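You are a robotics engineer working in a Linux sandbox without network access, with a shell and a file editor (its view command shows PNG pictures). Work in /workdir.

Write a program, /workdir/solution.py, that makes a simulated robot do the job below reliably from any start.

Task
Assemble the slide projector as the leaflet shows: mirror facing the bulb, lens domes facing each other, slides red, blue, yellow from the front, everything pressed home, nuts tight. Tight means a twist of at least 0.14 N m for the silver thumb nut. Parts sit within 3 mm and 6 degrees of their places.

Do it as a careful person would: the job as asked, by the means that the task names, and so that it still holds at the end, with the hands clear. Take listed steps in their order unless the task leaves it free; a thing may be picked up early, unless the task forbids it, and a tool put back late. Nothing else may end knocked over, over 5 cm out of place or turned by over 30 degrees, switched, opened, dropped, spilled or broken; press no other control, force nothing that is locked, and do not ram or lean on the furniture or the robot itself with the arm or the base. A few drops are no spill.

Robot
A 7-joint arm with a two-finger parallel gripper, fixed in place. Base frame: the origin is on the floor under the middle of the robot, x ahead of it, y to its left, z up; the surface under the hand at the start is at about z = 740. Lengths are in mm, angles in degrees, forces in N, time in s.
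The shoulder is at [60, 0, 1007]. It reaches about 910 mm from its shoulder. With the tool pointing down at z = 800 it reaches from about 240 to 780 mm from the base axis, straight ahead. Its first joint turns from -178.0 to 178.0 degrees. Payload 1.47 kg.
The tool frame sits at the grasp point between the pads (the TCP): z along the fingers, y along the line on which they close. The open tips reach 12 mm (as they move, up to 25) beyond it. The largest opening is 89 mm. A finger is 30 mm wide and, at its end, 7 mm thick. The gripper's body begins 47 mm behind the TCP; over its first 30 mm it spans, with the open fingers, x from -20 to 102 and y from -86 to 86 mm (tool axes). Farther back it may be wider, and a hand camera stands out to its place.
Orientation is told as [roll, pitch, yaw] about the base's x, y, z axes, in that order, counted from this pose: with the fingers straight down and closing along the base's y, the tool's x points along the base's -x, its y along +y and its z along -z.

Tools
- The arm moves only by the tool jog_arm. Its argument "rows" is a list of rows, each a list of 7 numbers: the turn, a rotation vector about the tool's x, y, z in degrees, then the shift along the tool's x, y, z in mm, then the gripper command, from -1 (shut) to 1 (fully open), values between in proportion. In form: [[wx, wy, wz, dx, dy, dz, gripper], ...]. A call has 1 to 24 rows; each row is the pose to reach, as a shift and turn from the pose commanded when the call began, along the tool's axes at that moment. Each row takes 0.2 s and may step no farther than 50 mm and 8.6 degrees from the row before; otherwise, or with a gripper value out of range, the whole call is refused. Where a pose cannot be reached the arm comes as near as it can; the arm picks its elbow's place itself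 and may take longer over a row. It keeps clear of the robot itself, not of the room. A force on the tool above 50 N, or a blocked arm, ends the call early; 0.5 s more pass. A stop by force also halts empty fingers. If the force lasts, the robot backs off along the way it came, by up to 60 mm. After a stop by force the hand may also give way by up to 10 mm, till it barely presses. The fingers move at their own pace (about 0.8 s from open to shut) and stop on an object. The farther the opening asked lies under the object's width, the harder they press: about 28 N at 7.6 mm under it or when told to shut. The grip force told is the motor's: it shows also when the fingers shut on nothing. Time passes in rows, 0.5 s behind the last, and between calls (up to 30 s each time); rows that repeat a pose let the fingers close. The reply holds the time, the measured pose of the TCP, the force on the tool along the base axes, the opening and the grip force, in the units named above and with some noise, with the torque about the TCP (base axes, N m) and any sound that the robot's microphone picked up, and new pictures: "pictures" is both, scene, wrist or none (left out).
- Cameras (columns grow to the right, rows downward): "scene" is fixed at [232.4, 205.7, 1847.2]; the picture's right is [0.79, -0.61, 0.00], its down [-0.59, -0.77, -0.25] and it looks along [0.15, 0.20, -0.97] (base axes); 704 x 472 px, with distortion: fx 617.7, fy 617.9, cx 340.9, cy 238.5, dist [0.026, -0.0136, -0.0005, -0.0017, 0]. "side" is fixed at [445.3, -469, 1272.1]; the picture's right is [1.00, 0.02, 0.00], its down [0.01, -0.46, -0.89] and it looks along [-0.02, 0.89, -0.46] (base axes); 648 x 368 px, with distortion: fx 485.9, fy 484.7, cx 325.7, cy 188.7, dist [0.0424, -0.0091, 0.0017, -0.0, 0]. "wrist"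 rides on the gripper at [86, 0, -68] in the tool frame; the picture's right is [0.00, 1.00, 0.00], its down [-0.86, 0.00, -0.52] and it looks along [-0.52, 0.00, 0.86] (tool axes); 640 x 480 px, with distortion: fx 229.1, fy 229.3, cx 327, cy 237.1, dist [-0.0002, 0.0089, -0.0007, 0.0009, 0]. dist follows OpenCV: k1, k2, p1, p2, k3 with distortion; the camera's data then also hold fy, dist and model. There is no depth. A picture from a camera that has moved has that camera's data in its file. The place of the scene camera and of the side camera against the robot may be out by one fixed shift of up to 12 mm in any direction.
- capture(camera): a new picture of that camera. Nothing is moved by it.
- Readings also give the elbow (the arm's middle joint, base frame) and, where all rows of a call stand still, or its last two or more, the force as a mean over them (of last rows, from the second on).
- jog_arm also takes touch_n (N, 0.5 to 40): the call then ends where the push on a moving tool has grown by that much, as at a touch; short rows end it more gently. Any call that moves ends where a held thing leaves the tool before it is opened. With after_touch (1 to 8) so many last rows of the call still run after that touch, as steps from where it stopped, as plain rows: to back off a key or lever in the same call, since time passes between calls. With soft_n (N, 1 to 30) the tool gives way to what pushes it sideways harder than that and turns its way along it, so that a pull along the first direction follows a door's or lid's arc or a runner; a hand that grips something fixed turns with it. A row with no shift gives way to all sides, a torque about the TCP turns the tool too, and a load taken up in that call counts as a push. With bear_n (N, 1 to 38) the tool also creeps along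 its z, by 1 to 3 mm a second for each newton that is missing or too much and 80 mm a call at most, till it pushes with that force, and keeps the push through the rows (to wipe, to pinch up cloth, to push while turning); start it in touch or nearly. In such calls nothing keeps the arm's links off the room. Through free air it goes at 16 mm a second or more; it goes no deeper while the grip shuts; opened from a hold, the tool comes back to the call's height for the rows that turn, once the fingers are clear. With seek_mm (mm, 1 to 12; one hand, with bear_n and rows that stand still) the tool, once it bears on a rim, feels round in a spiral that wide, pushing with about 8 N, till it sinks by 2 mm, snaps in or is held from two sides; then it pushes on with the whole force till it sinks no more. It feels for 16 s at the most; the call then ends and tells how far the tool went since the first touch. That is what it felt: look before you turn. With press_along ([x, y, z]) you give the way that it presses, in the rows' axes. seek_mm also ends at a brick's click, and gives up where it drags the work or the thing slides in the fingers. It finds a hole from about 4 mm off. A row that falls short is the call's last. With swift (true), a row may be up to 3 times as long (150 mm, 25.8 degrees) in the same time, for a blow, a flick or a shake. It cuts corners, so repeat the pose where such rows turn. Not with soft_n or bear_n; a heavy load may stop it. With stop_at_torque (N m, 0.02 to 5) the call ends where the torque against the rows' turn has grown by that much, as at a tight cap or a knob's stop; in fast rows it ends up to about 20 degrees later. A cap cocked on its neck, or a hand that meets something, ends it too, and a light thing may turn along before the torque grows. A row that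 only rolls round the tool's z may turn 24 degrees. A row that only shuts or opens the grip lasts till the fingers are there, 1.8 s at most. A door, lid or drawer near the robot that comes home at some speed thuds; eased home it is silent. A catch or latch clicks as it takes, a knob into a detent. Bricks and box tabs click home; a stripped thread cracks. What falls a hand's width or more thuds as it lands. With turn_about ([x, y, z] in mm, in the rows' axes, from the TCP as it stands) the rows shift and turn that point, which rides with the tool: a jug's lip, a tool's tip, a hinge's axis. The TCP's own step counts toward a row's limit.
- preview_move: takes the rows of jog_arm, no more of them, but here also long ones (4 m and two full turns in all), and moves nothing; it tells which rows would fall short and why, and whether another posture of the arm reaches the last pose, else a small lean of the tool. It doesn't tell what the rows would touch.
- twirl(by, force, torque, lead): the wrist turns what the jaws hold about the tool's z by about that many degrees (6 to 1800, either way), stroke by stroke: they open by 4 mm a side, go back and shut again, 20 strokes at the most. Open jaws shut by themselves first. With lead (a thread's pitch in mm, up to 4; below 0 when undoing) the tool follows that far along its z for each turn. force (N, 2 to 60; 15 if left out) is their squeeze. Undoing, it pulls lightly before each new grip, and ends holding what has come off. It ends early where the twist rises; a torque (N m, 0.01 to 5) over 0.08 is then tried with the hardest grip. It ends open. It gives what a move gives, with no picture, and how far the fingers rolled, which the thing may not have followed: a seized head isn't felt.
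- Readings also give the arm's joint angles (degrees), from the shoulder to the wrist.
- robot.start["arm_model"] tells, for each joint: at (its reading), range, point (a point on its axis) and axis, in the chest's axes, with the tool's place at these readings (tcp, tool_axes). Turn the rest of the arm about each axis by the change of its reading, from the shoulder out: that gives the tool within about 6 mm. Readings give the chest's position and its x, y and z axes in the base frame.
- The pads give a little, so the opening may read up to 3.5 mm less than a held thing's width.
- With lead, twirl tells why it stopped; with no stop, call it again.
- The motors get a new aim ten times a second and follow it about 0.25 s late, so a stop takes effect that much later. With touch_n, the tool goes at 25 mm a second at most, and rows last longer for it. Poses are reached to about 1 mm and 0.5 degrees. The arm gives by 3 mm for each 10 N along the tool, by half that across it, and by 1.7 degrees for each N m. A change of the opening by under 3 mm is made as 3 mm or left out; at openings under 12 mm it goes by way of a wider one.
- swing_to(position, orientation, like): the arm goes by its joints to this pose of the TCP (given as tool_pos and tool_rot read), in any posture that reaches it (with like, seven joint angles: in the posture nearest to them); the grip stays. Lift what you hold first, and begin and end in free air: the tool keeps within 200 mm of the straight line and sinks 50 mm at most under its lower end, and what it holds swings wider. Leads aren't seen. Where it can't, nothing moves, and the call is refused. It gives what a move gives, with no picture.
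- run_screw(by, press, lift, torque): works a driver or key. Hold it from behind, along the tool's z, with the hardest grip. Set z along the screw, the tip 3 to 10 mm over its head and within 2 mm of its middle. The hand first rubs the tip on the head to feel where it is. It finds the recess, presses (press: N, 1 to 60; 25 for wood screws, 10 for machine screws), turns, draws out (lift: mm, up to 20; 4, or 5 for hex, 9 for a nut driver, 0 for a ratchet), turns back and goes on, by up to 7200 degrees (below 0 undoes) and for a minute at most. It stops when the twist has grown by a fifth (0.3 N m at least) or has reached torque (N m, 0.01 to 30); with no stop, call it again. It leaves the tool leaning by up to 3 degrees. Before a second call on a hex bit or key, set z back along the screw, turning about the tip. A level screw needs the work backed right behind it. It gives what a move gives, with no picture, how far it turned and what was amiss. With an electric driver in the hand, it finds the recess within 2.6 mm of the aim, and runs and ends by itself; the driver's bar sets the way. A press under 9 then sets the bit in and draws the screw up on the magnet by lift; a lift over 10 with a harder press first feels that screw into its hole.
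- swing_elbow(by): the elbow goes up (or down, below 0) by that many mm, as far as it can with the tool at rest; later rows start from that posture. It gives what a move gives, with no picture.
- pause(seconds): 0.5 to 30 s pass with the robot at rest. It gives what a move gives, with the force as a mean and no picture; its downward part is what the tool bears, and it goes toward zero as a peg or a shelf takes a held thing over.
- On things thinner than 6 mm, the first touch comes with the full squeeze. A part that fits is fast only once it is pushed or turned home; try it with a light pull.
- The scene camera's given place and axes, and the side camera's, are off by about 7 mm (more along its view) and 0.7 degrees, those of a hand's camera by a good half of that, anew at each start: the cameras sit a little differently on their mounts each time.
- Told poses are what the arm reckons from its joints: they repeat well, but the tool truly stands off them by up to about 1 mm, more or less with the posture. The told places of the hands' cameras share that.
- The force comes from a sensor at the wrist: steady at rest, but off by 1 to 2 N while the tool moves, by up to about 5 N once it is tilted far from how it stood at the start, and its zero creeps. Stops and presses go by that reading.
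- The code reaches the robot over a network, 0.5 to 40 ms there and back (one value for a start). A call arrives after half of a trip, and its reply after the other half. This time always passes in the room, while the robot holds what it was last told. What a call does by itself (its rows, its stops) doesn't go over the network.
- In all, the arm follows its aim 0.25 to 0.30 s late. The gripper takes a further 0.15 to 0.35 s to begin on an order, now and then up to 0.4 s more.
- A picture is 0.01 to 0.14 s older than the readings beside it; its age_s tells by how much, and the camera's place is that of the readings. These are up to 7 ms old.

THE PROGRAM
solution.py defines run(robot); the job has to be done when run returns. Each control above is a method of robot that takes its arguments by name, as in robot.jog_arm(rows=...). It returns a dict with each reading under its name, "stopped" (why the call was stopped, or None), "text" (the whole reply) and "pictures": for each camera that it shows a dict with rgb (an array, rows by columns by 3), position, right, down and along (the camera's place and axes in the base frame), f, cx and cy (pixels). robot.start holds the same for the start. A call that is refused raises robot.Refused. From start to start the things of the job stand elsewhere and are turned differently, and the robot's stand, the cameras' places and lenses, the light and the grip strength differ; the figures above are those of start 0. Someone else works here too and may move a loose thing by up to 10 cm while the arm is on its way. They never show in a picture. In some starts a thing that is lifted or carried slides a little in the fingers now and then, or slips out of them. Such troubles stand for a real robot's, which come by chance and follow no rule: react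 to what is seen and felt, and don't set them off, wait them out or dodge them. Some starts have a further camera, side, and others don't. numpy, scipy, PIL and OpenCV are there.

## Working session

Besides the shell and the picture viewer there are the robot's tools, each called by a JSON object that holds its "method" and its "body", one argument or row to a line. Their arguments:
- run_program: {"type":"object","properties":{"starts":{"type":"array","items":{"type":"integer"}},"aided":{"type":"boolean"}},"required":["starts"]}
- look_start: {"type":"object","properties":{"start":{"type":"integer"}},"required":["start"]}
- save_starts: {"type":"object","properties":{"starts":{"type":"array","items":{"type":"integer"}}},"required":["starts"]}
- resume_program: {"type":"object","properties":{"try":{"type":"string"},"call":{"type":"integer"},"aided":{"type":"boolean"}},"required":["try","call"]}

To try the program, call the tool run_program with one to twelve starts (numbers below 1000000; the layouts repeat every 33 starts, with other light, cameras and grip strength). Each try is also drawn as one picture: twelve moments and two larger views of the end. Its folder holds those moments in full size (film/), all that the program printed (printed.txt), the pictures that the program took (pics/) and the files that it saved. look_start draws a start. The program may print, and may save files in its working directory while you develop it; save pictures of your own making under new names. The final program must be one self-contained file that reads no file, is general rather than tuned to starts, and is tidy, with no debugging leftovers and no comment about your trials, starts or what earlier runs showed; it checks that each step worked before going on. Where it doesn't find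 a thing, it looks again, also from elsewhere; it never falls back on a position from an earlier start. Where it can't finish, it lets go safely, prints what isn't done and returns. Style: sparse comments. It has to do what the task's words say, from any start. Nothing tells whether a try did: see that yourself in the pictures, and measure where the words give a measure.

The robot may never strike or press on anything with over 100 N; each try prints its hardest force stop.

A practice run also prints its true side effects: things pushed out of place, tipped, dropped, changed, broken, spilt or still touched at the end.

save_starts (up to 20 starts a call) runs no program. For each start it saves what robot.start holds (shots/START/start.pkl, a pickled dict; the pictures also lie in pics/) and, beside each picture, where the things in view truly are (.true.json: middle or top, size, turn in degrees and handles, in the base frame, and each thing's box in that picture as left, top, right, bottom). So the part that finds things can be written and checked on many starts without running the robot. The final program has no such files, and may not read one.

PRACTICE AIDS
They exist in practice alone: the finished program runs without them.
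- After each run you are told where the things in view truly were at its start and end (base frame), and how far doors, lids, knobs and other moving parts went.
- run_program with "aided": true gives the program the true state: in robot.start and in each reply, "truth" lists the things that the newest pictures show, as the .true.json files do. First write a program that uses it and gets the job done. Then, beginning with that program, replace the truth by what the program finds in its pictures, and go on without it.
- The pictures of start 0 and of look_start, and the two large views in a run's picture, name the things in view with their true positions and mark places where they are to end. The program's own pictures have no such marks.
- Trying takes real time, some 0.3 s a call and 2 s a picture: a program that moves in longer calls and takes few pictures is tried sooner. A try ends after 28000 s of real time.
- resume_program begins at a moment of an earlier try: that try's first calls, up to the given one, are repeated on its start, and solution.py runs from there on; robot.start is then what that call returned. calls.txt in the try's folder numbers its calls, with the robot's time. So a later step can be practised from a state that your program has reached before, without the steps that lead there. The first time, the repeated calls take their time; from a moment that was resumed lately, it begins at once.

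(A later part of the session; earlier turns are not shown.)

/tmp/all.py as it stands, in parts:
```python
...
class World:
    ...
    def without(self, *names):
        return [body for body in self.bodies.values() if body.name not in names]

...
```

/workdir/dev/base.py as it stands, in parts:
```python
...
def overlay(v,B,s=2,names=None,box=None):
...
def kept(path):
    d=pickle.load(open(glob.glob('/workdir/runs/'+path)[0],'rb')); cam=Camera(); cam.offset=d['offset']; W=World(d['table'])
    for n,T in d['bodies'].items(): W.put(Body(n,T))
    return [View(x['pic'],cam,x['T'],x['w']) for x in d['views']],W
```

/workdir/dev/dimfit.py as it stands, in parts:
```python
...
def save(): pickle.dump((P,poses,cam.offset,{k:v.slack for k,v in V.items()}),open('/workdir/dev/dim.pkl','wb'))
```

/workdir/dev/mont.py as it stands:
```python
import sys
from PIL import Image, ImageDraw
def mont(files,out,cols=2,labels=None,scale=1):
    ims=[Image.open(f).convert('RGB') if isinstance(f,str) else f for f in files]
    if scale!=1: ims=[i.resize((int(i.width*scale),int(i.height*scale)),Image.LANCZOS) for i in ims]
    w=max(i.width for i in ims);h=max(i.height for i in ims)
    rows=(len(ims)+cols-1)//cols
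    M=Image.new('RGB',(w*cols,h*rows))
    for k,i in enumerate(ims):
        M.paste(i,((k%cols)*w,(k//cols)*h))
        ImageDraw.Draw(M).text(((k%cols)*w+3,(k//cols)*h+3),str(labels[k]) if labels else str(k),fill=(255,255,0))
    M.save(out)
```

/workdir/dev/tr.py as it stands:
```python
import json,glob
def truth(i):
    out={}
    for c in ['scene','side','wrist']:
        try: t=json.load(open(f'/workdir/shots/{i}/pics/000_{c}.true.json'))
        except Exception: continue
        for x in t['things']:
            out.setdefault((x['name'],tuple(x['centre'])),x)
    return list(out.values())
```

{"method": "run_program", "body": {
  "starts": [34,39,46,59,33,35,40,57]
}}

```text
start 34: the program ran to its end; ended at 2108 s after 771 calls; force stops 0; side effects: none; picture: runs/016_start34/film.png
truly, at the start (base frame, mm): projector bed middle [346.0, 476.0, 788.0], turned 61.0 degrees; black-framed mirror middle [57.0, 642.0, 779.0], turned -47.0 degrees; condenser lens middle [25.0, 676.0, 779.0], turned -47.0 degrees; condenser lens middle [93.0, 603.0, 779.0], turned -47.0 degrees; green heat filter middle [125.0, 569.0, 779.0], turned -47.0 degrees; red lamp house middle [109.0, 818.0, 796.0], turned -67.0 degrees; cream slide carrier middle [587.0, 329.0, 770.0], turned -48.0 degrees; red glass slide middle [511.0, 212.0, 774.0], turned -48.0 degrees; blue glass slide middle [538.0, 182.0, 774.0], turned -48.0 degrees; yellow glass slide middle [484.0, 241.0, 774.0], turned -48.0 degrees; black lens barrel middle [771.0, 358.0, 764.0], turned 177.0 degrees; brass strap middle [611.0, 222.0, 761.0], turned -48.0 degrees; projector bulb middle [157.0, 535.0, 780.0], turned -47.0 degrees; black chimney cowl middle [126.0, 486.0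, 756.0], turned 161.0 degrees; cream tilt knob middle [795.0, 223.0, 758.0], turned 106.0 degrees; silver thumb nut middle [578.0, 131.0, 755.0], turned -48.0 degrees
truly, at the end (base frame, mm): projector bed middle [346.0, 476.0, 788.0], turned 61.0 degrees; black-framed mirror middle [278.0, 355.0, 796.0], turned 61.0 degrees; condenser lens middle [314.0, 419.0, 796.0], turned 61.0 degrees; condenser lens middle [338.0, 462.0, 796.0], turned -119.0 degrees; green heat filter middle [327.0, 440.0, 796.0], turned -119.0 degrees; red lamp house middle [309.0, 410.0, 808.0], turned 61.0 degrees; cream slide carrier middle [360.0, 500.0, 781.0], turned 60.0 degrees; red glass slide middle [410.0, 472.0, 802.0], turned -120.0 degrees; blue glass slide middle [359.0, 500.0, 802.0], turned -120.0 degrees; yellow glass slide middle [367.0, 260.0, 741.0], turned -59.0 degrees; black lens barrel middle [396.0, 565.0, 795.0], turned 61.0 degrees; brass strap middle [392.0, 558.0, 821.0], turned -119.0 degrees; projector bulb middle [296.0, 386.0, 798.0], turned -74.0 degrees; black chimney cowl middle [296.0, 386.0, 856.0], turned -175.0 degrees; cream tilt knob middle [457.0, 574.0, 773.0], turned 137.0 degrees; silver thumb nut middle [360.0, 576.0, 831.0], turned 0.0 degrees
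Stopped: yellow slide: it could not be picked up
Not done: yellow slide

start 39: the program ran to its end; ended at 623 s after 335 calls; force stops 0; side effects: none; picture: runs/016_start39/film.png
truly, at the start (base frame, mm): projector bed middle [414.0, 267.0, 788.0], turned 57.0 degrees; black-framed mirror middle [38.0, 464.0, 779.0], turned -45.0 degrees; condenser lens middle [4.0, 497.0, 779.0], turned -45.0 degrees; condenser lens middle [76.0, 427.0, 779.0], turned -45.0 degrees; green heat filter middle [109.0, 394.0, 779.0], turned -45.0 degrees; red lamp house middle [179.0, 620.0, 797.0], turned -108.0 degrees; cream slide carrier middle [564.0, 170.0, 770.0], turned -45.0 degrees; red glass slide middle [494.0, 49.0, 774.0], turned -45.0 degrees; blue glass slide middle [522.0, 21.0, 774.0], turned -45.0 degrees; yellow glass slide middle [466.0, 77.0, 774.0], turned -45.0 degrees; black lens barrel middle [649.0, 157.0, 774.0], turned 112.0 degrees; brass strap middle [593.0, 64.0, 761.0], turned -45.0 degrees; projector bulb middle [260.0, 368.0, 752.0], turned -2.0 degrees; black chimney cowl middle [189.0, 471.0, 759.0], turned -153.0 degrees; cream tilt knob middle [758.0, 29.0, 749.0], turned 148.0 degrees; silver thumb nut middle [565.0, -28.0, 755.0], turned -45.0 degrees
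truly, at the end (base frame, mm): projector bed middle [414.0, 266.0, 788.0], turned 57.0 degrees; black-framed mirror middle [339.0, 149.0, 796.0], turned 57.0 degrees; condenser lens middle [378.0, 210.0, 796.0], turned 57.0 degrees; condenser lens middle [405.0, 252.0, 796.0], turned -123.0 degrees; green heat filter middle [392.0, 231.0, 796.0], turned -123.0 degrees; red lamp house middle [213.0, 603.0, 797.0], turned -122.0 degrees; cream slide carrier middle [564.0, 170.0, 770.0], turned -45.0 degrees; red glass slide middle [494.0, 49.0, 774.0], turned -45.0 degrees; blue glass slide middle [522.0, 21.0, 774.0], turned -45.0 degrees; yellow glass slide middle [466.0, 77.0, 774.0], turned -45.0 degrees; black lens barrel middle [649.0, 157.0, 774.0], turned 112.0 degrees; brass strap middle [593.0, 64.0, 761.0], turned -45.0 degrees; projector bulb middle [358.0, 179.0, 798.0], turned -96.0 degrees; black chimney cowl middle [189.0, 471.0, 759.0], turned -153.0 degrees; cream tilt knob middle [531.0, 357.0, 773.0], turned -125.0 degrees; silver thumb nut middle [565.0, -28.0, 755.0], turned -45.0 degrees
Stopped: house: it could not be picked up
Not done: house, cowl, barrel, strap, nut 1, nut 2, carrier, red slide, blue slide, yellow slide

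start 46: the program ran to its end; ended at 876 s after 338 calls; force stops 0; side effects: none; picture: runs/016_start46/film.png
truly, at the start (base frame, mm): projector bed middle [341.0, 397.0, 788.0], turned 156.0 degrees; black-framed mirror middle [-3.0, 586.0, 779.0], turned -48.0 degrees; condenser lens middle [-35.0, 620.0, 779.0], turned -48.0 degrees; condenser lens middle [32.0, 546.0, 779.0], turned -48.0 degrees; green heat filter middle [64.0, 511.0, 779.0], turned -48.0 degrees; red lamp house middle [79.0, 775.0, 796.0], turned 93.0 degrees; cream slide carrier middle [556.0, 270.0, 770.0], turned -47.0 degrees; red glass slide middle [481.0, 153.0, 774.0], turned -47.0 degrees; blue glass slide middle [508.0, 123.0, 774.0], turned -47.0 degrees; yellow glass slide middle [453.0, 182.0, 774.0], turned -47.0 degrees; black lens barrel middle [687.0, 271.0, 771.0], turned -150.0 degrees; brass strap middle [580.0, 163.0, 761.0], turned -47.0 degrees; projector bulb middle [70.0, 483.0, 761.0], turned -138.0 degrees; black chimney cowl middle [149.0, 550.0, 759.0], turned -42.0 degrees; cream tilt knob middle [727.0, 165.0, 758.0], turned -103.0 degrees; silver thumb nut middle [549.0, 72.0, 755.0], turned -47.0 degrees
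truly, at the end (base frame, mm): projector bed middle [341.0, 397.0, 788.0], turned 156.0 degrees; black-framed mirror middle [-3.0, 586.0, 779.0], turned -48.0 degrees; condenser lens middle [-35.0, 620.0, 779.0], turned -48.0 degrees; condenser lens middle [32.0, 546.0, 779.0], turned -48.0 degrees; green heat filter middle [64.0, 511.0, 779.0], turned -48.0 degrees; red lamp house middle [79.0, 775.0, 796.0], turned 93.0 degrees; cream slide carrier middle [556.0, 270.0, 770.0], turned -47.0 degrees; red glass slide middle [481.0, 153.0, 774.0], turned -47.0 degrees; blue glass slide middle [508.0, 123.0, 774.0], turned -47.0 degrees; yellow glass slide middle [453.0, 182.0, 774.0], turned -47.0 degrees; black lens barrel middle [687.0, 271.0, 771.0], turned -150.0 degrees; brass strap middle [580.0, 163.0, 761.0], turned -47.0 degrees; projector bulb middle [70.0, 483.0, 761.0], turned -138.0 degrees; black chimney cowl middle [149.0, 550.0, 759.0], turned -42.0 degrees; cream tilt knob middle [727.0, 165.0, 758.0], turned -103.0 degrees; silver thumb nut middle [549.0, 72.0, 755.0], turned -47.0 degrees
Stopped: bulb: it was not found
Not done: bulb, knob, mirror, lens 1, lens 2, filter, house, cowl, barrel, strap, nut 1, nut 2, carrier, red slide, blue slide, yellow slide

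start 59: the program ran to its end; ended at 1030 s after 373 calls; force stops 0; side effects: none; picture: runs/016_start59/film.png
truly, at the start (base frame, mm): projector bed middle [327.0, 437.0, 788.0], turned 96.0 degrees; black-framed mirror middle [-2.0, 659.0, 779.0], turned -42.0 degrees; condenser lens middle [-37.0, 690.0, 779.0], turned -42.0 degrees; condenser lens middle [38.0, 624.0, 779.0], turned -42.0 degrees; green heat filter middle [73.0, 593.0, 779.0], turned -42.0 degrees; red lamp house middle [74.0, 813.0, 797.0], turned -168.0 degrees; cream slide carrier middle [512.0, 315.0, 770.0], turned -44.0 degrees; red glass slide middle [444.0, 193.0, 774.0], turned -44.0 degrees; blue glass slide middle [473.0, 166.0, 774.0], turned -44.0 degrees; yellow glass slide middle [415.0, 221.0, 774.0], turned -44.0 degrees; black lens barrel middle [596.0, 303.0, 774.0], turned 128.0 degrees; brass strap middle [543.0, 210.0, 761.0], turned -44.0 degrees; projector bulb middle [103.0, 535.0, 761.0], turned 81.0 degrees; black chimney cowl middle [206.0, 642.0, 759.0], turned 104.0 degrees; cream tilt knob middle [455.0, 85.0, 749.0], turned -92.0 degrees; silver thumb nut middle [517.0, 117.0, 755.0], turned -44.0 degrees
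truly, at the end (base frame, mm): projector bed middle [327.0, 437.0, 788.0], turned 96.0 degrees; black-framed mirror middle [342.0, 299.0, 796.0], turned 96.0 degrees; condenser lens middle [334.0, 371.0, 796.0], turned 96.0 degrees; condenser lens middle [329.0, 421.0, 796.0], turned -83.0 degrees; green heat filter middle [332.0, 396.0, 796.0], turned -84.0 degrees; red lamp house middle [336.0, 362.0, 808.0], turned 96.0 degrees; cream slide carrier middle [324.0, 465.0, 781.0], turned 97.0 degrees; red glass slide middle [381.0, 472.0, 802.0], turned -83.0 degrees; blue glass slide middle [324.0, 466.0, 802.0], turned -83.0 degrees; yellow glass slide middle [266.0, 458.0, 802.0], turned -83.0 degrees; black lens barrel middle [315.0, 538.0, 796.0], turned 96.0 degrees; brass strap middle [317.0, 530.0, 821.0], turned -84.0 degrees; projector bulb middle [338.0, 334.0, 798.0], turned 100.0 degrees; black chimney cowl middle [339.0, 334.0, 856.0], turned 116.0 degrees; cream tilt knob middle [360.0, 582.0, 773.0], turned -54.0 degrees; silver thumb nut middle [279.0, 526.0, 831.0], turned -7.0 degrees
The projector is assembled.

start 33: the program ran to its end; ended at 1481 s after 596 calls; force stops 0; side effects: none; picture: runs/016_start33/film.png
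truly, at the start (base frame, mm): projector bed middle [444.0, 421.0, 788.0], turned -34.0 degrees; black-framed mirror middle [134.0, 636.0, 779.0], turned -45.0 degrees; condenser lens middle [101.0, 670.0, 779.0], turned -45.0 degrees; condenser lens middle [172.0, 599.0, 779.0], turned -45.0 degrees; green heat filter middle [205.0, 566.0, 779.0], turned -45.0 degrees; red lamp house middle [217.0, 828.0, 795.0], turned 143.0 degrees; cream slide carrier middle [691.0, 278.0, 770.0], turned -42.0 degrees; red glass slide middle [591.0, 189.0, 774.0], turned -44.0 degrees; blue glass slide middle [620.0, 161.0, 774.0], turned -44.0 degrees; yellow glass slide middle [562.0, 217.0, 774.0], turned -44.0 degrees; black lens barrel middle [785.0, 251.0, 774.0], turned -44.0 degrees; brass strap middle [690.0, 205.0, 761.0], turned -44.0 degrees; projector bulb middle [238.0, 532.0, 780.0], turned -45.0 degrees; black chimney cowl middle [65.0, 702.0, 756.0], turned 67.0 degrees; cream tilt knob middle [751.0, 106.0, 758.0], turned 89.0 degrees; silver thumb nut middle [663.0, 113.0, 755.0], turned -44.0 degrees
truly, at the end (base frame, mm): projector bed middle [444.0, 421.0, 788.0], turned -34.0 degrees; black-framed mirror middle [330.0, 500.0, 796.0], turned -35.0 degrees; condenser lens middle [390.0, 458.0, 796.0], turned -34.0 degrees; condenser lens middle [431.0, 430.0, 796.0], turned 145.0 degrees; green heat filter middle [410.0, 444.0, 796.0], turned 146.0 degrees; red lamp house middle [217.0, 828.0, 795.0], turned 143.0 degrees; cream slide carrier middle [691.0, 278.0, 770.0], turned -42.0 degrees; red glass slide middle [591.0, 189.0, 774.0], turned -44.0 degrees; blue glass slide middle [620.0, 161.0, 774.0], turned -44.0 degrees; yellow glass slide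 middle [562.0, 217.0, 774.0], turned -44.0 degrees; black lens barrel middle [785.0, 251.0, 774.0], turned -44.0 degrees; brass strap middle [690.0, 205.0, 761.0], turned -44.0 degrees; projector bulb middle [359.0, 480.0, 798.0], turned -76.0 degrees; black chimney cowl middle [65.0, 702.0, 756.0], turned 67.0 degrees; cream tilt knob middle [532.0, 301.0, 773.0], turned 69.0 degrees; silver thumb nut middle [663.0, 113.0, 755.0], turned -44.0 degrees
Stopped: house: it could not be picked up
Not done: house, cowl, barrel, strap, nut 1, nut 2, carrier, red slide, blue slide, yellow slide

start 35: the program crashed; ended at 348 s after 149 calls; force stops 0; side effects: none; picture: runs/016_start35/film.png
truly, at the start (base frame, mm): projector bed middle [556.0, 467.0, 788.0], turned 165.0 degrees; black-framed mirror middle [231.0, 671.0, 779.0], turned -46.0 degrees; condenser lens middle [199.0, 705.0, 779.0], turned -46.0 degrees; condenser lens middle [268.0, 633.0, 779.0], turned -46.0 degrees; green heat filter middle [300.0, 599.0, 779.0], turned -46.0 degrees; red lamp house middle [266.0, 808.0, 797.0], turned 43.0 degrees; cream slide carrier middle [714.0, 311.0, 770.0], turned -45.0 degrees; red glass slide middle [643.0, 191.0, 774.0], turned -45.0 degrees; blue glass slide middle [672.0, 163.0, 774.0], turned -45.0 degrees; yellow glass slide middle [615.0, 219.0, 774.0], turned -45.0 degrees; black lens barrel middle [858.0, 328.0, 765.0], turned -42.0 degrees; brass strap middle [742.0, 205.0, 761.0], turned -45.0 degrees; projector bulb middle [333.0, 565.0, 780.0], turned -46.0 degrees; black chimney cowl middle [370.0, 604.0, 759.0], turned 51.0 degrees; cream tilt knob middle [829.0, 97.0, 754.0], turned -161.0 degrees; silver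 thumb nut middle [730.0, 119.0, 755.0], turned 62.0 degrees
truly, at the end (base frame, mm): projector bed middle [556.0, 466.0, 788.0], turned 165.0 degrees; black-framed mirror middle [231.0, 671.0, 779.0], turned -46.0 degrees; condenser lens middle [199.0, 705.0, 779.0], turned -46.0 degrees; condenser lens middle [268.0, 633.0, 779.0], turned -46.0 degrees; green heat filter middle [300.0, 599.0, 779.0], turned -46.0 degrees; red lamp house middle [266.0, 808.0, 797.0], turned 43.0 degrees; cream slide carrier middle [714.0, 311.0, 770.0], turned -45.0 degrees; red glass slide middle [643.0, 191.0, 774.0], turned -45.0 degrees; blue glass slide middle [672.0, 163.0, 774.0], turned -45.0 degrees; yellow glass slide middle [615.0, 219.0, 774.0], turned -45.0 degrees; black lens barrel middle [858.0, 328.0, 765.0], turned -42.0 degrees; brass strap middle [742.0, 205.0, 761.0], turned -45.0 degrees; projector bulb middle [656.0, 439.0, 797.0], turned -145.0 degrees; black chimney cowl middle [370.0, 604.0, 759.0], turned 51.0 degrees; cream tilt knob middle [434.0, 551.0, 773.0], turned -97.0 degrees; silver thumb nut middle [730.0, 119.0, 755.0], turned 62.0 degrees
Traceback (most recent call last):
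  File "solution.py", line 1765, in run
    job.work()
    ~~~~~~~~^^
  File "solution.py", line 1748, in work
    self.install(step)
    ~~~~~~~~~~~~^^^^^^
  File "solution.py", line 1698, in install
    plan = self.fetch(name, likenesses(name, world[step.host].T @ step.seat), step.run + 12)
  File "solution.py", line 1562, in fetch
    self.find(min(self.lost))
    ~~~~~~~~~^^^^^^^^^^^^^^^^
  File "solution.py", line 1489, in find
    world.put(world.search(name, world.evidence(close + views[:2], name), True, around=body.middle, radius=40))
              ~~~~~~~~~~~~^^^^^^^^^^^^^^^^^^^^^^^^^^^^^^^^^^^^^^^^^^^^^^^^^^^^^^^^^^^^^^^^^^^^^^^^^^^^^^^^^^^^
  File "solution.py", line 900, in search
    free = self.judge(rivals(name, self.judge(guesses + homes, evidence).T, LOOSE), evidence)
                                   ~~~~~~~~~~^^^^^^^^^^^^^^^^^^^^^^^^^^^
  File "solution.py", line 887, in judge
    return max(bodies, key=lambda body: body.score)
ValueError: max() iterable argument is empty

start 40: the program ran to its end; ended at 4615 s after 1449 calls; force stops 1, the hardest at 50 N; side effects: none; picture: runs/016_start40/film.png
truly, at the start (base frame, mm): projector bed middle [501.0, 416.0, 788.0], turned 107.0 degrees; black-framed mirror middle [173.0, 654.0, 779.0], turned -48.0 degrees; condenser lens middle [142.0, 689.0, 779.0], turned -48.0 degrees; condenser lens middle [208.0, 615.0, 779.0], turned -48.0 degrees; green heat filter middle [240.0, 579.0, 779.0], turned -48.0 degrees; red lamp house middle [375.0, 780.0, 796.0], turned 55.0 degrees; cream slide carrier middle [714.0, 311.0, 770.0], turned -45.0 degrees; red glass slide middle [643.0, 191.0, 774.0], turned -45.0 degrees; blue glass slide middle [672.0, 163.0, 774.0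], turned -45.0 degrees; yellow glass slide middle [615.0, 219.0, 774.0], turned -45.0 degrees; black lens barrel middle [852.0, 319.0, 770.0], turned 42.0 degrees; brass strap middle [742.0, 205.0, 761.0], turned -45.0 degrees; projector bulb middle [271.0, 544.0, 780.0], turned -48.0 degrees; black chimney cowl middle [332.0, 635.0, 759.0], turned -33.0 degrees; cream tilt knob middle [866.0, 131.0, 749.0], turned -42.0 degrees; silver thumb nut middle [714.0, 113.0, 755.0], turned -45.0 degrees
truly, at the end (base frame, mm): projector bed middle [500.0, 413.0, 788.0], turned 106.0 degrees; black-framed mirror middle [538.0, 279.0, 796.0], turned 105.0 degrees; condenser lens middle [519.0, 349.0, 796.0], turned 106.0 degrees; condenser lens middle [505.0, 398.0, 796.0], turned -74.0 degrees; green heat filter middle [511.0, 374.0, 796.0], turned -74.0 degrees; red lamp house middle [522.0, 340.0, 808.0], turned 106.0 degrees; cream slide carrier middle [713.0, 312.0, 770.0], turned -45.0 degrees; red glass slide middle [643.0, 192.0, 774.0], turned -45.0 degrees; blue glass slide middle [671.0, 163.0, 774.0], turned -45.0 degrees; yellow glass slide middle [614.0, 220.0, 774.0], turned -45.0 degrees; black lens barrel middle [852.0, 319.0, 770.0], turned 41.0 degrees; brass strap middle [742.0, 206.0, 761.0], turned -45.0 degrees; projector bulb middle [528.0, 313.0, 798.0], turned -92.0 degrees; black chimney cowl middle [529.0, 313.0, 856.0], turned -32.0 degrees; cream tilt knob middle [459.0, 622.0, 749.0], turned -107.0 degrees; silver thumb nut middle [713.0, 114.0, 755.0], turned -45.0 degrees
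Stopped: barrel: it could not be picked up
Not done: barrel, strap, nut 1, nut 2, carrier, red slide, blue slide, yellow slide

start 57: the program ran to its end; ended at 1065 s after 395 calls; force stops 0; side effects: none; picture: runs/016_start57/film.png
truly, at the start (base frame, mm): projector bed middle [432.0, 490.0, 788.0], turned -98.0 degrees; black-framed mirror middle [71.0, 667.0, 779.0], turned -35.0 degrees; condenser lens middle [32.0, 694.0, 779.0], turned -35.0 degrees; condenser lens middle [114.0, 636.0, 779.0], turned -35.0 degrees; green heat filter middle [152.0, 609.0, 779.0], turned -35.0 degrees; red lamp house middle [129.0, 816.0, 797.0], turned 172.0 degrees; cream slide carrier middle [598.0, 338.0, 770.0], turned -46.0 degrees; red glass slide middle [525.0, 219.0, 774.0], turned -46.0 degrees; blue glass slide middle [553.0, 190.0, 774.0], turned -46.0 degrees; yellow glass slide middle [497.0, 248.0, 774.0], turned -46.0 degrees; black lens barrel middle [751.0, 383.0, 765.0], turned 154.0 degrees; brass strap middle [624.0, 231.0, 761.0], turned -46.0 degrees; projector bulb middle [191.0, 582.0, 780.0], turned -35.0 degrees; black chimney cowl middle [256.0, 678.0, 759.0], turned 107.0 degrees; cream tilt knob middle [770.0, 271.0, 758.0], turned -72.0 degrees; silver thumb nut middle [594.0, 140.0, 755.0], turned -46.0 degrees
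truly, at the end (base frame, mm): projector bed middle [432.0, 490.0, 788.0], turned -98.0 degrees; black-framed mirror middle [451.0, 627.0, 796.0], turned -98.0 degrees; condenser lens middle [441.0, 556.0, 796.0], turned -98.0 degrees; condenser lens middle [434.0, 506.0, 796.0], turned 82.0 degrees; green heat filter middle [438.0, 531.0, 796.0], turned -98.0 degrees; red lamp house middle [443.0, 566.0, 808.0], turned -98.0 degrees; cream slide carrier middle [428.0, 462.0, 781.0], turned 82.0 degrees; red glass slide middle [371.0, 470.0, 802.0], turned -98.0 degrees; blue glass slide middle [428.0, 462.0, 802.0], turned -98.0 degrees; yellow glass slide middle [486.0, 455.0, 802.0], turned -98.0 degrees; black lens barrel middle [418.0, 389.0, 795.0], turned -98.0 degrees; brass strap middle [419.0, 397.0, 821.0], turned -98.0 degrees; projector bulb middle [446.0, 593.0, 798.0], turned -55.0 degrees; black chimney cowl middle [447.0, 594.0, 856.0], turned 57.0 degrees; cream tilt knob middle [364.0, 358.0, 773.0], turned -62.0 degrees; silver thumb nut middle [456.0, 392.0, 831.0], turned -18.0 degrees
The projector is assembled.
```

```bash
cd /workdir; f(){ grep -v -E '\] (travel|depth|pressed|down|verify|twirl|top)' runs/016_start$1/log.txt | cut -c1-170; }; echo 34; f 34 | grep -E -A3 'TROUBLE|>>|park' | head -70; f 34 | sed -n '/== yellow/,$p' | head -30
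```

```text
34
[66]    >> None ['heard: snap']
[66] press 38 [ 0.1   0.65 -0.17] [-12.2 -18.9  38.7]
[69] == mirror
[69] take mirror 3.1 55.8 75.8 [0, 0]
--
[190]    >> None ['heard: snap']
[190] press 20 [ 0.74  0.55 -0.23] [-3.2 -7.6 19.7]
[193] == barrel
[193] take barrel 10.1 68 88 [60, 0]
--
[249]    >> None ['fingers rolled: 1070.0', 'strokes: 7']
[250]    >> None ['fingers rolled: 890.0', 'strokes: 6']
[251]    >> the twist at the wrist rose to the torque asked for ['fingers rolled: 213.0', 'strokes: 4', 'stopped: the twist at the wrist rose to the torque asked for']
[254] == nut 2
[254] take nut 2 4.2 21.6 41.6 [0, 0]
[256] spot nut 2 [ 0.49 -0.5   0.01 -0.1   0.09  0.  ] [0.52 0.59]
--
[271]    >> None ['fingers rolled: 1070.0', 'strokes: 7']
[272]    >> None ['fingers rolled: 900.0', 'strokes: 6']
[273]    >> the twist at the wrist rose to the torque asked for ['fingers rolled: 183.0', 'strokes: 4', 'stopped: the twist at the wrist rose to the torque asked for']
[276] == carrier
[276] take carrier 2.5 73.6 88.8 [0, 0]
[278] spot carrier [ 0.1   0.01  0.27 -0.15 -0.12  0.07] [0.98 0.46]
--
[396] TROUBLE it does not go into its place
[401] in hand [-0.01 -0.01 -0.04 -0.05 -0.39 -0.04] [0.89 0.73 0.67 0.65 0.77 0.67 0.63]
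[412] find yellow slide [2.37 0.9 ] [365.92 260.05 741.57] [-1.  0. -0.]
[418] spot yellow slide [ 0.09 -0.13  0.18  0.07  0.08  0.  ] [2.46 0.9 ]
--
[498] TROUBLE it could not be picked up
[504] find yellow slide [2.38 0.91] [366.22 259.71 741.58] [-1. -0. -0.]
[510] spot yellow slide [0.02 0.03 0.12 0.1  0.03 0.01] [2.39 0.9 ]
[515] find yellow slide [2.38 0.91] [366.42 259.7  741.57] [-1. -0. -0.]
--
[587] TROUBLE it could not be picked up
[593] find yellow slide [2.38 0.91] [366.2  259.77 741.58] [-1. -0. -0.]
[599] spot yellow slide [ 0.05  0.    0.13  0.11  0.07 -0.  ] [2.4 0.9]
[604] find yellow slide [2.38 0.92] [366.31 260.03 741.57] [-1. -0. -0.]
--
[678] TROUBLE it could not be picked up
[684] find yellow slide [2.64 0.9 ] [366.26 259.8  741.56] [-1.  0.  0.]
[690] spot yellow slide [ 0.04  0.07  0.15  0.13  0.1  -0.01] [2.45 0.9 ]
[695] find yellow slide [2.31 0.91] [366.12 259.77 741.57] [-1.  0.  0.]
--
[768] TROUBLE it could not be picked up
[341] == yellow slide
[341] take yellow slide 2.4 3 23 [0, 0]
[343] spot yellow slide [-0.41  0.6   0.01  0.11  0.12  0.03] [0.92 0.63]
[348] grip 3 2.9 25.2 [ 0.8 -0.2 -1.3] [ 0.12 -0.22  0.08  0.04 -0.03 -0.12]
[351] in hand [ 0.04  0.02 -0.02  0.07  0.06  0.1 ] [0.82 0.73 0.73 0.59 0.7  0.73 0.6 ]
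[351] aim [-0.52  0.06  0.01  0.    0.02 -0.02] 0.36 105
[359] in hand [ 0.08 -0.01 -0.02  0.13  0.11  0.06] [0.84 0.76 0.76 0.65 0.74 0.75 0.62]
[359] aim [-0.46 -0.13  0.01  0.   -0.    0.04] 0.44 100
[367] in hand [ 0.06  0.01 -0.01  0.05  0.1   0.07] [0.84 0.76 0.76 0.61 0.73 0.74 0.59]
[367] aim [-0.03  0.03  0.01  0.    0.03 -0.01] 0.42 102
[374] in hand [ 0.44  0.07  0.11 -0.01  1.22  0.22] [0.88 0.78 0.74 0.67 0.75 0.78 0.63]
[374] aim [ 0.64  0.16  0.01  0.01 -0.01  0.01] 0.38 97
[382] in hand [ 0.06  0.09  0.06 -0.03  0.31  0.21] [0.9  0.79 0.72 0.69 0.78 0.7  0.61]
[382] aim [-0.75 -0.12  0.01  0.01 -0.03  0.01] 0.42 107
[390] in hand [ 0.14 -0.06 -0.01  0.14  0.16 -0.07] [0.88 0.76 0.67 0.7  0.76 0.66 0.62]
[390] aim [0.99 0.09 0.01 0.01 0.04 0.01] 0.39 101
[396] TROUBLE it does not go into its place
[401] in hand [-0.01 -0.01 -0.04 -0.05 -0.39 -0.04] [0.89 0.73 0.67 0.65 0.77 0.67 0.63]
[412] find yellow slide [2.37 0.9 ] [365.92 260.05 741.57] [-1.  0. -0.]
[418] spot yellow slide [ 0.09 -0.13  0.18  0.07  0.08  0.  ] [2.46 0.9 ]
[423] find yellow slide [2.31 0.91] [366.15 259.69 741.57] [-1.  0.  0.]
[429] spot yellow slide [ 0.06  0.01  0.13  0.11  0.09 -0.01] [2.45 0.89]
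[434] find yellow slide [2.31 0.91] [366.18 259.8  741.57] [-1.  0.  0.]
[440] spot yellow slide [ 0.02 -0.06  0.11  0.15  0.09 -0.  ] [2.39 0.89]
[445] find yellow slide [2.67 0.9 ] [366.42 259.95 741.53] [-1. -0. -0.]
[451] spot yellow slide [ 0.   -0.03  0.13  0.06  0.06  0.02] [2.45 0.9 ]
[457] find yellow slide [2.67 0.9 ] [366.34 259.93 741.54] [-1. -0. -0.]
[463] spot yellow slide [ 0.03  0.04  0.11  0.12  0.12 -0.  ] [2.39 0.9 ]
[469] find yellow slide [2.38 0.91] [366.01 259.72 741.58] [-1. -0. -0.]
[475] spot yellow slide [ 0.16  0.04  0.13  0.13  0.13 -0.01] [2.39 0.9 ]
```

```bash
cd /workdir && f(){ grep -v -E '\] (travel|depth|pressed|verify|twirl|top)' runs/016_start$1/log.txt | cut -c1-150; }; echo 39; f 39 | sed -n '/== house/,$p' | head -32; echo 46; f 46 | head -24; echo 33; f 33 | sed -n '/== house/,$p' | head -16;  echo 35; f 35 | sed -n '/== mirror/,$p' | head -20
```

```text
39
[148] == house
[148] take house 3.6 76.5 88.8 [0, 0]
[150] spot house [ 0.33 -0.09 -0.18 -0.07  0.03 -0.02] [0.08 0.76]
[154] down [-0.06  0.22 -0.54 -0.   -0.03 -0.12] [-0.1 -0.6 -0.2]
[155] grip 76.5 76.5 27.6 [ 0.  -0.1 -0.2] [-0.21  0.06 -0.74 -0.   -0.03 -0.22]
[157]    >> stopped in row 6: the held thing left the tool; the commanded pose is now the measured one []
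[157] TROUBLE stopped in row 6: the held thing left the tool; the commanded pose is now the measured one
[164] find house [1.58 0.66] [209.   598.78 796.42] [-0. -0.  1.]
[170] spot house [-0.07 -0.06  0.05 -0.11  0.09 -0.03] [0.82 0.66]
[170] take house 13.5 34 54 [45, 45]
[172] spot house [ 0.93 -0.24  0.18 -0.15  0.05  0.1 ] [0.94 0.58]
[176] down [-0.24 -0.04 -0.05 -0.01  0.12 -0.04] [-1.5 -0.3 -0.9]
[177] grip 34 0.0 20.9 [-1.6 -0.2 -1. ] [ 0.27  0.02 -0.67 -0.04 -0.08 -0.11]
[179] take house 13.5 34 54 [45, 45]
[181] spot house [ 0.07 -0.01 -0.06  0.08 -0.04 -0.18] [0.89 0.56]
[185] down [-0.1  -0.14 -0.35 -0.21 -0.08  0.17] [-1.6 -0.1 -1. ]
[186] grip 34 0.0 21.2 [-1.7 -0.1 -1. ] [-0.15 -0.45 -0.4   0.01 -0.08 -0.04]
[188] take house 14.0 34 54 [60, 30]
[190] spot house [-0.26  0.2   0.08 -0.37 -0.3   0.07] [1.55 0.59]
[194] down [-0.15 -0.1  -0.83 -0.21 -0.03 -0.06] [-2.2  0.  -1.2]
[195] grip 34 0.0 22.7 [-2.   0.1 -1.1] [-0.06 -0.1  -0.88 -0.21 -0.03 -0.06]
[197] take house 14.0 34 54 [45, 45]
[200] spot house [-1.27 -0.01  0.09 -0.4  -1.5  -0.1 ] [1.87 0.6 ]
[204] down [-0.18  0.44 -0.65  0.12 -0.16 -0.  ] [-1.5  0.  -0.7]
[205] grip 34 0.0 22.9 [-1.  -0.2 -0.9] [ 0.01  0.33 -0.7   0.12 -0.16 -0.  ]
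[207] take house 13.8 34 54 [43, 45]
[209] spot house [ 1.21  1.14  0.15 -2.19  0.87 -5.44] [1.87 0.28]
[209] take house 13.8 34 54 [43, 45]
[211] spot house [ 1.15  1.39  0.09 -1.55  0.08  1.37] [1.96 0.32]
[211] take house 13.1 34 54 [42, 45]
[214] spot house [ 1.93  0.78 -0.12  0.38  4.03  3.65] [0.66 0.51]
[214] take house 14.2 34 54 [46, 45]
46
[21] fixtures {'leaflet': 0.32, 'optics board': 0.54, 'slides board': 0.51, 'bed': 0.5, 'house': 0.66, 'mirror': 0.69, 'lens 1': 0.69, 'lens 2': 0.56,
[21] found house [2.18 0.66] [ 78.15 774.63 795.79] 5.1
[21] found barrel [0.86 0.49] [686.55 271.53 771.6 ] 76.2
[21] found carrier [0.97 0.52] [555.05 271.02 770.38] 0.1
[21] found cowl [1.89 0.79] [147.69 550.72 759.08] 0.1
[21] found bulb [-0.55  0.21] [722.6  166.8  764.08] 70.3
[21] found knob [-0.16  0.41] [725.78 166.25 757.99] 0.0
[21] found nut 1 [0.53 0.7 ] [548.03  73.24 754.08] 2.3
[21] found nut 2 [0.09 0.63] [584.69  34.6  754.91] 0.0
[21] camera [-0.91  0.42 -2.65 -0.28  0.44 -0.19]
[21] == bulb
[21] take bulb 8.2 23.4 43.4 [40, 30]
[24] spot bulb [ 1.48 -2.27  0.01  0.01 -0.03  2.7 ] [-1.2   0.11]
[28] find bulb [0.   0.27] [849.32  52.86 751.7 ] [-1.  0.  0.]
[34] spot bulb [ 2.19 -1.2   0.03 -0.01  0.02 -4.69] [0.  0.1]
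[55] find bulb [-1.23  0.21] [544.49 145.09 760.68] [-1.  0. -0.]
[60] spot bulb [ 0.04 -0.03  0.01  0.1  -0.06  0.13] [-1.29  0.25]
[80] find bulb [-1.28  0.18] [543.76 145.52 760.7 ] [-1.  0. -0.]
[85] spot bulb [ 0.04  0.03 -0.01  0.11 -0.01 -0.01] [-1.29  0.22]
[85] TROUBLE it was not found
[91] find bulb [-0.    0.07] [406.67  79.72 768.5 ] [-0.  0.  1.]
[97] spot bulb [ 0.44  1.95 -0.    0.    0.01 -0.  ] [-0.1   0.03]
[117] find bulb [-1.19  0.26] [537.21 128.26 760.7 ] [-1.  0.  0.]
[122] spot bulb [0. 0. 0. 0. 0. 0.] [0. 0.]
33
[149] == house
[154] find house [1.41 0.69] [216.33 828.06 793.8 ] [-0.05  0.08  1.  ]
[160] spot house [ 0.02  0.05 -0.48 -0.19  0.03 -0.05] [1.46 0.68]
[165] find house [1.42 0.69] [216.35 827.9  793.75] [-0.05  0.08  1.  ]
[171] spot house [ 0.03  0.09 -0.43 -0.2   0.04 -0.05] [1.45 0.7 ]
[177] find house [1.38 0.71] [216.31 827.86 793.78] [-0.05  0.08  1.  ]
[183] spot house [-0.07  0.16 -0.43 -0.2   0.02 -0.04] [1.45 0.7 ]
[188] find house [1.41 0.68] [216.38 828.04 793.81] [-0.05  0.08  1.  ]
[194] spot house [ 0.06  0.04 -0.45 -0.22  0.05 -0.04] [1.46 0.69]
[199] find house [1.42 0.69] [216.5  827.8  793.83] [-0.05  0.08  1.  ]
[205] spot house [-0.01  0.15 -0.45 -0.2   0.04 -0.05] [1.46 0.69]
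[210] find house [1.4  0.69] [216.56 827.94 793.75] [-0.05  0.08  1.  ]
[216] spot house [-0.05  0.04 -0.45 -0.23  0.04 -0.05] [1.43 0.7 ]
[222] find house [1.43 0.68] [216.39 827.84 793.67] [-0.05  0.08  1.  ]
[228] spot house [ 0.05  0.18 -0.47 -0.24  0.05 -0.05] [1.46 0.69]
[228] TROUBLE it could not be picked up
35
[70] == mirror
[70] take mirror 5.4 55.8 75.8 [30, 30]
[72] spot mirror [ 0.71 -0.38 -0.07 -0.15 -0.06 -0.22] [-0.81  0.61]
[77] find mirror [-0.31  0.49] [231.38 671.12 778.85] [-0.  0.  1.]
[83] spot mirror [-0.02 -0.1  -0.04  0.03  0.03 -0.03] [-0.32  0.49]
[104] find mirror [0.   0.11] [753.5  -88.46 769.92] [-0.  0.  1.]
[110] spot mirror [ 1.75 -1.73 -0.01  0.15 -0.1  -0.01] [0.   0.21]
[131] find mirror [0.   0.35] [479.83 177.73 773.27] [-0.01 -0.23  0.97]
[137] spot mirror [-0.65  1.52  0.    0.08 -0.13  2.19] [0.   0.08]
[137] TROUBLE it was not found
[143] find mirror [0.   0.14] [571.9   80.32 769.9 ] [-0. -0.  1.]
```

```bash
cd /workdir && f(){ grep -v -E '\] (travel|pressed|twirl|top)' runs/016_start$1/log.txt | cut -c1-170; }; echo 40; f 40 | sed -n '/== knob/,/== mirror/p' | head -50; f 40 | grep -E 'TROUBLE|force on|==' | head -30;  f 40 | sed -n '/== barrel/,$p' | head -24; echo 34; f 34 | sed -n '/== carrier/,/TROUBLE/p' | grep -E 'depth|verify|==|>>'
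```

```text
40
[41] == knob
[41] take knob 8.4 27.5 47.5 [28, 30]
[43] spot knob [ 1.26 -0.52  0.01 -0.01 -0.02 -0.02] [2.24 0.62]
[47] down [ 2.89 -0.59 -3.9   0.16  0.09 -0.02] [-0.1  0.1  0.6]
[53] find knob [2.22 0.48] [866.22 130.26 749.23] [-0.78  0.58 -0.26]
[59] spot knob [ 0.08  0.1  -0.02  0.01  0.02  0.96] [2.48 0.41]
[64] find knob [2.3  0.46] [864.2  130.89 753.12] [-0.78 -0.28  0.55]
[70] spot knob [-0.03  0.12  0.02 -0.05 -0.04 -2.33] [2.42 0.4 ]
[76] find knob [2.36 0.46] [864.64 130.86 751.91] [-0.77  0.6  -0.2 ]
[82] spot knob [ 0.01  0.17  0.   -0.03  0.05  1.36] [2.48 0.52]
[87] find knob [2.17 0.46] [865.9  130.92 751.06] [-0.95 -0.13  0.27]
[93] spot knob [ 0.16  0.21  0.   -0.05 -0.03 -2.36] [2.5  0.42]
[98] find knob [2.27 0.47] [864.47 130.92 753.49] [-0.71 -0.21  0.67]
[104] spot knob [-0.09  0.26 -0.01 -0.03  0.06  1.97] [2.46 0.5 ]
[109] find knob [2.25 0.51] [864.45 131.29 752.57] [-0.78 -0.25  0.57]
[115] spot knob [-0.15  0.35 -0.   -0.    0.04  4.14] [2.52 0.5 ]
[120] find knob [2.25 0.49] [864.4  130.95 752.85] [-0.74  0.23 -0.63]
[126] spot knob [-0.21  0.47  0.   -0.03  0.07  4.12] [2.5 0.5]
[126] TROUBLE it could not be picked up
[132] find knob [2.29 0.49] [864.27 130.77 752.9 ] [-0.77 -0.29  0.57]
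[138] spot knob [-0.01 -0.26  0.01  0.01 -0.04  1.67] [2.35 0.34]
[143] find knob [2.33 0.48] [866.33 130.18 748.9 ] [-0.77  0.58 -0.25]
[149] spot knob [-0.12  0.24 -0.01 -0.01  0.03  1.68] [2.44 0.38]
[154] find knob [2.26 0.5 ] [864.28 131.04 752.6 ] [-0.77 -0.22  0.6 ]
[160] spot knob [ 0.19  0.16  0.01  0.03  0.09 -0.65] [2.45 0.39]
[166] find knob [2.31 0.46] [865.84 130.58 750.54] [-0.95 -0.15  0.27]
[172] spot knob [ 0.16  0.32  0.02  0.02  0.07 -0.19] [2.41 0.36]
[177] find knob [2.26 0.51] [864.76 131.39 752.15] [-0.76 -0.23  0.61]
[183] spot knob [-0.16  0.41 -0.03 -0.01  0.05  3.72] [2.46 0.48]
[189] find knob [2.33 0.47] [866.12 129.86 749.86] [-0.78 -0.58  0.24]
[195] spot knob [-0.42  0.86 -0.03 -0.01  0.05  5.71] [2.42 0.48]
[201] find knob [2.27 0.48] [865.88 130.51 749.87] [-0.78 -0.57  0.26]
[207] spot knob [-0.01 -0.37  0.    0.05  0.06  4.98] [2.31 0.38]
[212] find knob [2.25 0.47] [865.44 130.9  751.63] [-0.72 -0.08  0.69]
[218] spot knob [-0.17 -0.12 -0.01 -0.03  0.03 -3.19] [2.45 0.43]
[218] TROUBLE it could not be picked up
[224] find knob [2.19 0.5 ] [864.49 131.48 752.89] [-0.76 -0.08  0.64]
[230] spot knob [ 0.14  0.15  0.02  0.02  0.05 -0.68] [2.48 0.37]
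[235] find knob [2.24 0.44] [865.97 130.9  750.35] [-0.95 -0.16  0.25]
[241] spot knob [-0.2   0.23 -0.01 -0.03  0.07  3.44] [2.46 0.48]
[247] find knob [2.3  0.48] [866.56 130.84 747.31] [-0.77  0.59 -0.24]
[253] spot knob [ 0.   -0.26  0.01  0.05  0.05  4.61] [2.31 0.38]
[259] find knob [2.34 0.5 ] [864.97 130.95 751.55] [-0.9   0.03 -0.43]
[265] spot knob [-0.09  0.2  -0.02 -0.03  0.06  2.23] [2.47 0.51]
[270] find knob [2.3  0.46] [863.99 130.76 753.18] [-0.77 -0.27  0.58]
[276] spot knob [-0.03 -0.19 -0.01  0.05  0.01  4.05] [2.31 0.39]
[276] take knob 7.4 27.5 47.5 [30, 30]
[278] spot knob [ 1.87 -0.58  0.   -0.03  0.01 -2.13] [2.28 0.29]
[282] down [ 0.7  -0.31 -0.86  0.12  0.09 -0.22] [1.3 0.2 1.4]
[283]    >> stopped in row 1: the force on the tool passed its limit at 50 N (the readings are from after the stop); the commanded pose is now the measured one ['stops so
[21] == bulb
[41] == knob
[126] TROUBLE it could not be picked up
[218] TROUBLE it could not be picked up
[283]    >> stopped in row 1: the force on the tool passed its limit at 50 N (the readings are from after the stop); the commanded pose is now the measured one ['stops so
[310] TROUBLE it could not be picked up
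[392] TROUBLE it could not be picked up
[452]    >> stopped in row 9: the force on the tool changed by as much as was asked; the commanded pose now lies on the row's line, as far along as the tool got ['stops s
[485]    >> stopped in row 5: the force on the tool changed by as much as was asked; the commanded pose now lies on the row's line, as far along as the tool got ['stops s
[493]    >> stopped in row 5: the force on the tool changed by as much as was asked; the commanded pose now lies on the row's line, as far along as the tool got ['stops s
[511] == mirror
[527]    >> stopped in row 7: the force on the tool changed by as much as was asked; the commanded pose now lies on the row's line, as far along as the tool got ['stops s
[533] == lens 1
[549]    >> stopped in row 6: the force on the tool changed by as much as was asked; the commanded pose now lies on the row's line, as far along as the tool got ['stops s
[557]    >> stopped in row 6: the force on the tool changed by as much as was asked; the commanded pose now lies on the row's line, as far along as the tool got ['stops s
[565]    >> stopped in row 6: the force on the tool changed by as much as was asked; the commanded pose now lies on the row's line, as far along as the tool got ['stops s
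[573]    >> stopped in row 6: the force on the tool changed by as much as was asked; the commanded pose now lies on the row's line, as far along as the tool got ['stops s
[581]    >> stopped in row 6: the force on the tool changed by as much as was asked; the commanded pose now lies on the row's line, as far along as the tool got ['stops s
[589]    >> stopped in row 5: the force on the tool changed by as much as was asked; the commanded pose now lies on the row's line, as far along as the tool got ['stops s
[595] == lens 2
[610]    >> stopped in row 6: the force on the tool changed by as much as was asked; the commanded pose now lies on the row's line, as far along as the tool got ['stops s
[616] == filter
[630]    >> stopped in row 6: the force on the tool changed by as much as was asked; the commanded pose now lies on the row's line, as far along as the tool got ['stops s
[636] == house
[650]    >> stopped in row 15: the force on the tool changed by as much as was asked; the commanded pose now lies on the row's line, as far along as the tool got ['stops 
[656] == cowl
[670]    >> stopped in row 5: the force on the tool changed by as much as was asked; the commanded pose now lies on the row's line, as far along as the tool got ['stops s
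[680]    >> stopped in row 6: the force on the tool changed by as much as was asked; the commanded pose now lies on the row's line, as far along as the tool got ['stops s
[684] == barrel
[823] TROUBLE it was not found
[684] == barrel
[685]    >> None ['stops so far: 1, the hardest at 50 N']
[686]    >> None ['stops so far: 1, the hardest at 50 N']
[687]    >> None ['stops so far: 1, the hardest at 50 N']
[688]    >> None ['stops so far: 1, the hardest at 50 N']
[689]    >> None ['stops so far: 1, the hardest at 50 N']
[689] find barrel [0.46 0.49] [852.82 318.56 770.49] [-0.99  0.   -0.12]
[690]    >> None ['stops so far: 1, the hardest at 50 N']
[691]    >> None ['stops so far: 1, the hardest at 50 N']
[692]    >> None ['stops so far: 1, the hardest at 50 N']
[693]    >> None ['stops so far: 1, the hardest at 50 N']
[694]    >> None ['stops so far: 1, the hardest at 50 N']
[695]    >> None ['stops so far: 1, the hardest at 50 N']
[695] spot barrel [-0.21 -0.14 -0.15 -0.56  0.66  0.05] [0.42 0.48]
[696]    >> None ['stops so far: 1, the hardest at 50 N']
[697]    >> None ['stops so far: 1, the hardest at 50 N']
[698]    >> None ['stops so far: 1, the hardest at 50 N']
[699]    >> None ['stops so far: 1, the hardest at 50 N']
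[700]    >> None ['stops so far: 1, the hardest at 50 N']
[701]    >> None ['stops so far: 1, the hardest at 50 N']
[701] find barrel [0.36 0.28] [860.77 325.54 769.94] [-0.99 -0.   -0.14]
[702]    >> None ['stops so far: 1, the hardest at 50 N']
[703]    >> None ['stops so far: 1, the hardest at 50 N']
[704]    >> None ['stops so far: 1, the hardest at 50 N']
34
[276] == carrier
[290] depth [0.67 0.29 0.2 ] [ 0.9 -0.1 -0.8]
[290] depth [0.67 0.29 0.2 ] [ 0.9 -0.1 -0.8]
[295] verify [-0.08  0.01  0.28  0.1  -0.05 -0.06] 0.57
[295] == red slide
[309] depth [0.43 0.44 0.  ] [ 0.3 -0.3 -0.4]
[309] depth [0.43 0.44 0.  ] [ 0.3 -0.3 -0.4]
[314] verify [ 0.41  0.88  0.11  0.37 -0.31  0.09] 0.79
[314] == blue slide
[328] depth [ 0.62  0.21 25.09] [ 0.5 -0.3 -0.3]
[329] depth [ 0.82  1.01 24.79] [ 0.3 -1.3  4.8]
[336] depth [ 0.01  0.18 -0.28] [ 0.7  0.1 -0.7]
[336] depth [ 0.01  0.18 -0.28] [ 0.7  0.1 -0.7]
[341] verify [-0.07 -0.14 -0.01 -0.03 -0.23  0.55] 0.77
[341] == yellow slide
[355] depth [0.93 0.38 5.46] [ 0.5  0.3 -0.6]
[356] depth [0.23 0.88 5.46] [ 0.3 -0.3  4.6]
[363] depth [0.07 0.27 5.47] [ 1.3 -0.1 -0.1]
[364] depth [-0.33  1.37  5.17] [ 0.3 -0.3  4.5]
[370] depth [ 0.64  0.79 31.57] [ 0.9 -0.6 -0.2]
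[371] depth [ 0.24  1.29 31.17] [ 0.9 -0.6  4.7]
[378] depth [-0.47  0.83 30.34] [ 0.9 -0.3 -0.7]
[379] depth [-0.67  1.13 30.54] [ 0.1 -0.3  4.7]
[386] depth [ 0.78 -0.12 30.57] [ 0.5 -0.3 -0.8]
[387] depth [ 0.68  0.98 30.27] [ 0.5 -0.4  4.7]
[394] depth [ 0.    0.55 30.37] [0.2 0.1 0.1]
[395] depth [ 0.1   1.15 30.17] [-0.4  0.2  5.9]
```

```bash
cd /workdir && ls runs/016_start34 | grep -E 'slide' | head -24 | tr '\n' ' '; grep -n -E 'pressed' runs/016_start34/log.txt | tail -3; cat > /tmp/v.py <<'E'
exec(open('/workdir/dev/base.py').read())
ims=[]
for p in sys.argv[2:]:
    p,_,k=p.partition(':')
    V,W=kept(p); v=V[int(k or 0)]
    ims.append(overlay(v,W.without('leaflet'),2).crop((240,150,1040,750)) if sys.argv[1]=='o' else Image.fromarray((255*(cv2.resize(v.rgb,None,fx=2,fy=2,interpolation=cv2.INTER_CUBIC)/255)**0.7).astype('u1')).crop((240,150,1040,750)) if sys.argv[1]=='r' else overlay(v,W.without('leaflet'),1.25) if sys.argv[1]=='O' else Image.fromarray((255*(cv2.resize(v.rgb,None,fx=1.25,fy=1.25,interpolation=cv2.INTER_CUBIC)/255)**0.7).astype('u1')))
n=len(ims); out=Image.new('RGB',(800*min(2,n),600*((n+1)//2)))
for i,im in enumerate(ims): out.paste(im,(800*(i%2),600*(i//2)))
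out.save('/tmp/o.png')
E
cp /tmp/v.py dev/v.py; python3 dev/v.py o '016_start34/k*blue_slide_set*' '016_start34/k048*' '016_start34/k049*' '016_start34/k050*'
```

```text
k041_red_slide.pkl k042_red_slide_aim.pkl k043_red_slide_set.pkl k044_blue_slide.pkl k045_blue_slide_aim.pkl k046_blue_slide_aim.pkl k047_blue_slide_set.pkl k048_yellow_slide.pkl k049_yellow_slide_aim.pkl k050_yellow_slide_aim.pkl k051_yellow_slide_aim.pkl k052_yellow_slide_aim.pkl k053_yellow_slide_aim.pkl k054_yellow_slide_aim.pkl k055_find_yellow_slide.pkl k056_yellow_slide.pkl k057_find_yellow_slide.pkl k058_yellow_slide.pkl k059_find_yellow_slide.pkl k060_yellow_slide.pkl k061_find_yellow_slide.pkl k062_yellow_slide.pkl k063_find_yellow_slide.pkl k064_yellow_slide.pkl 209:[291] pressed [0.67 0.29 0.1 ] [-4.  -9.5 16.8]
222:[310] pressed [ 1.03  0.34 -0.2 ] [ 0.9 -1.3  4.5]
240:[337] pressed [ 0.71  1.18 -0.38] [-1.  -3.5  9.3]
```

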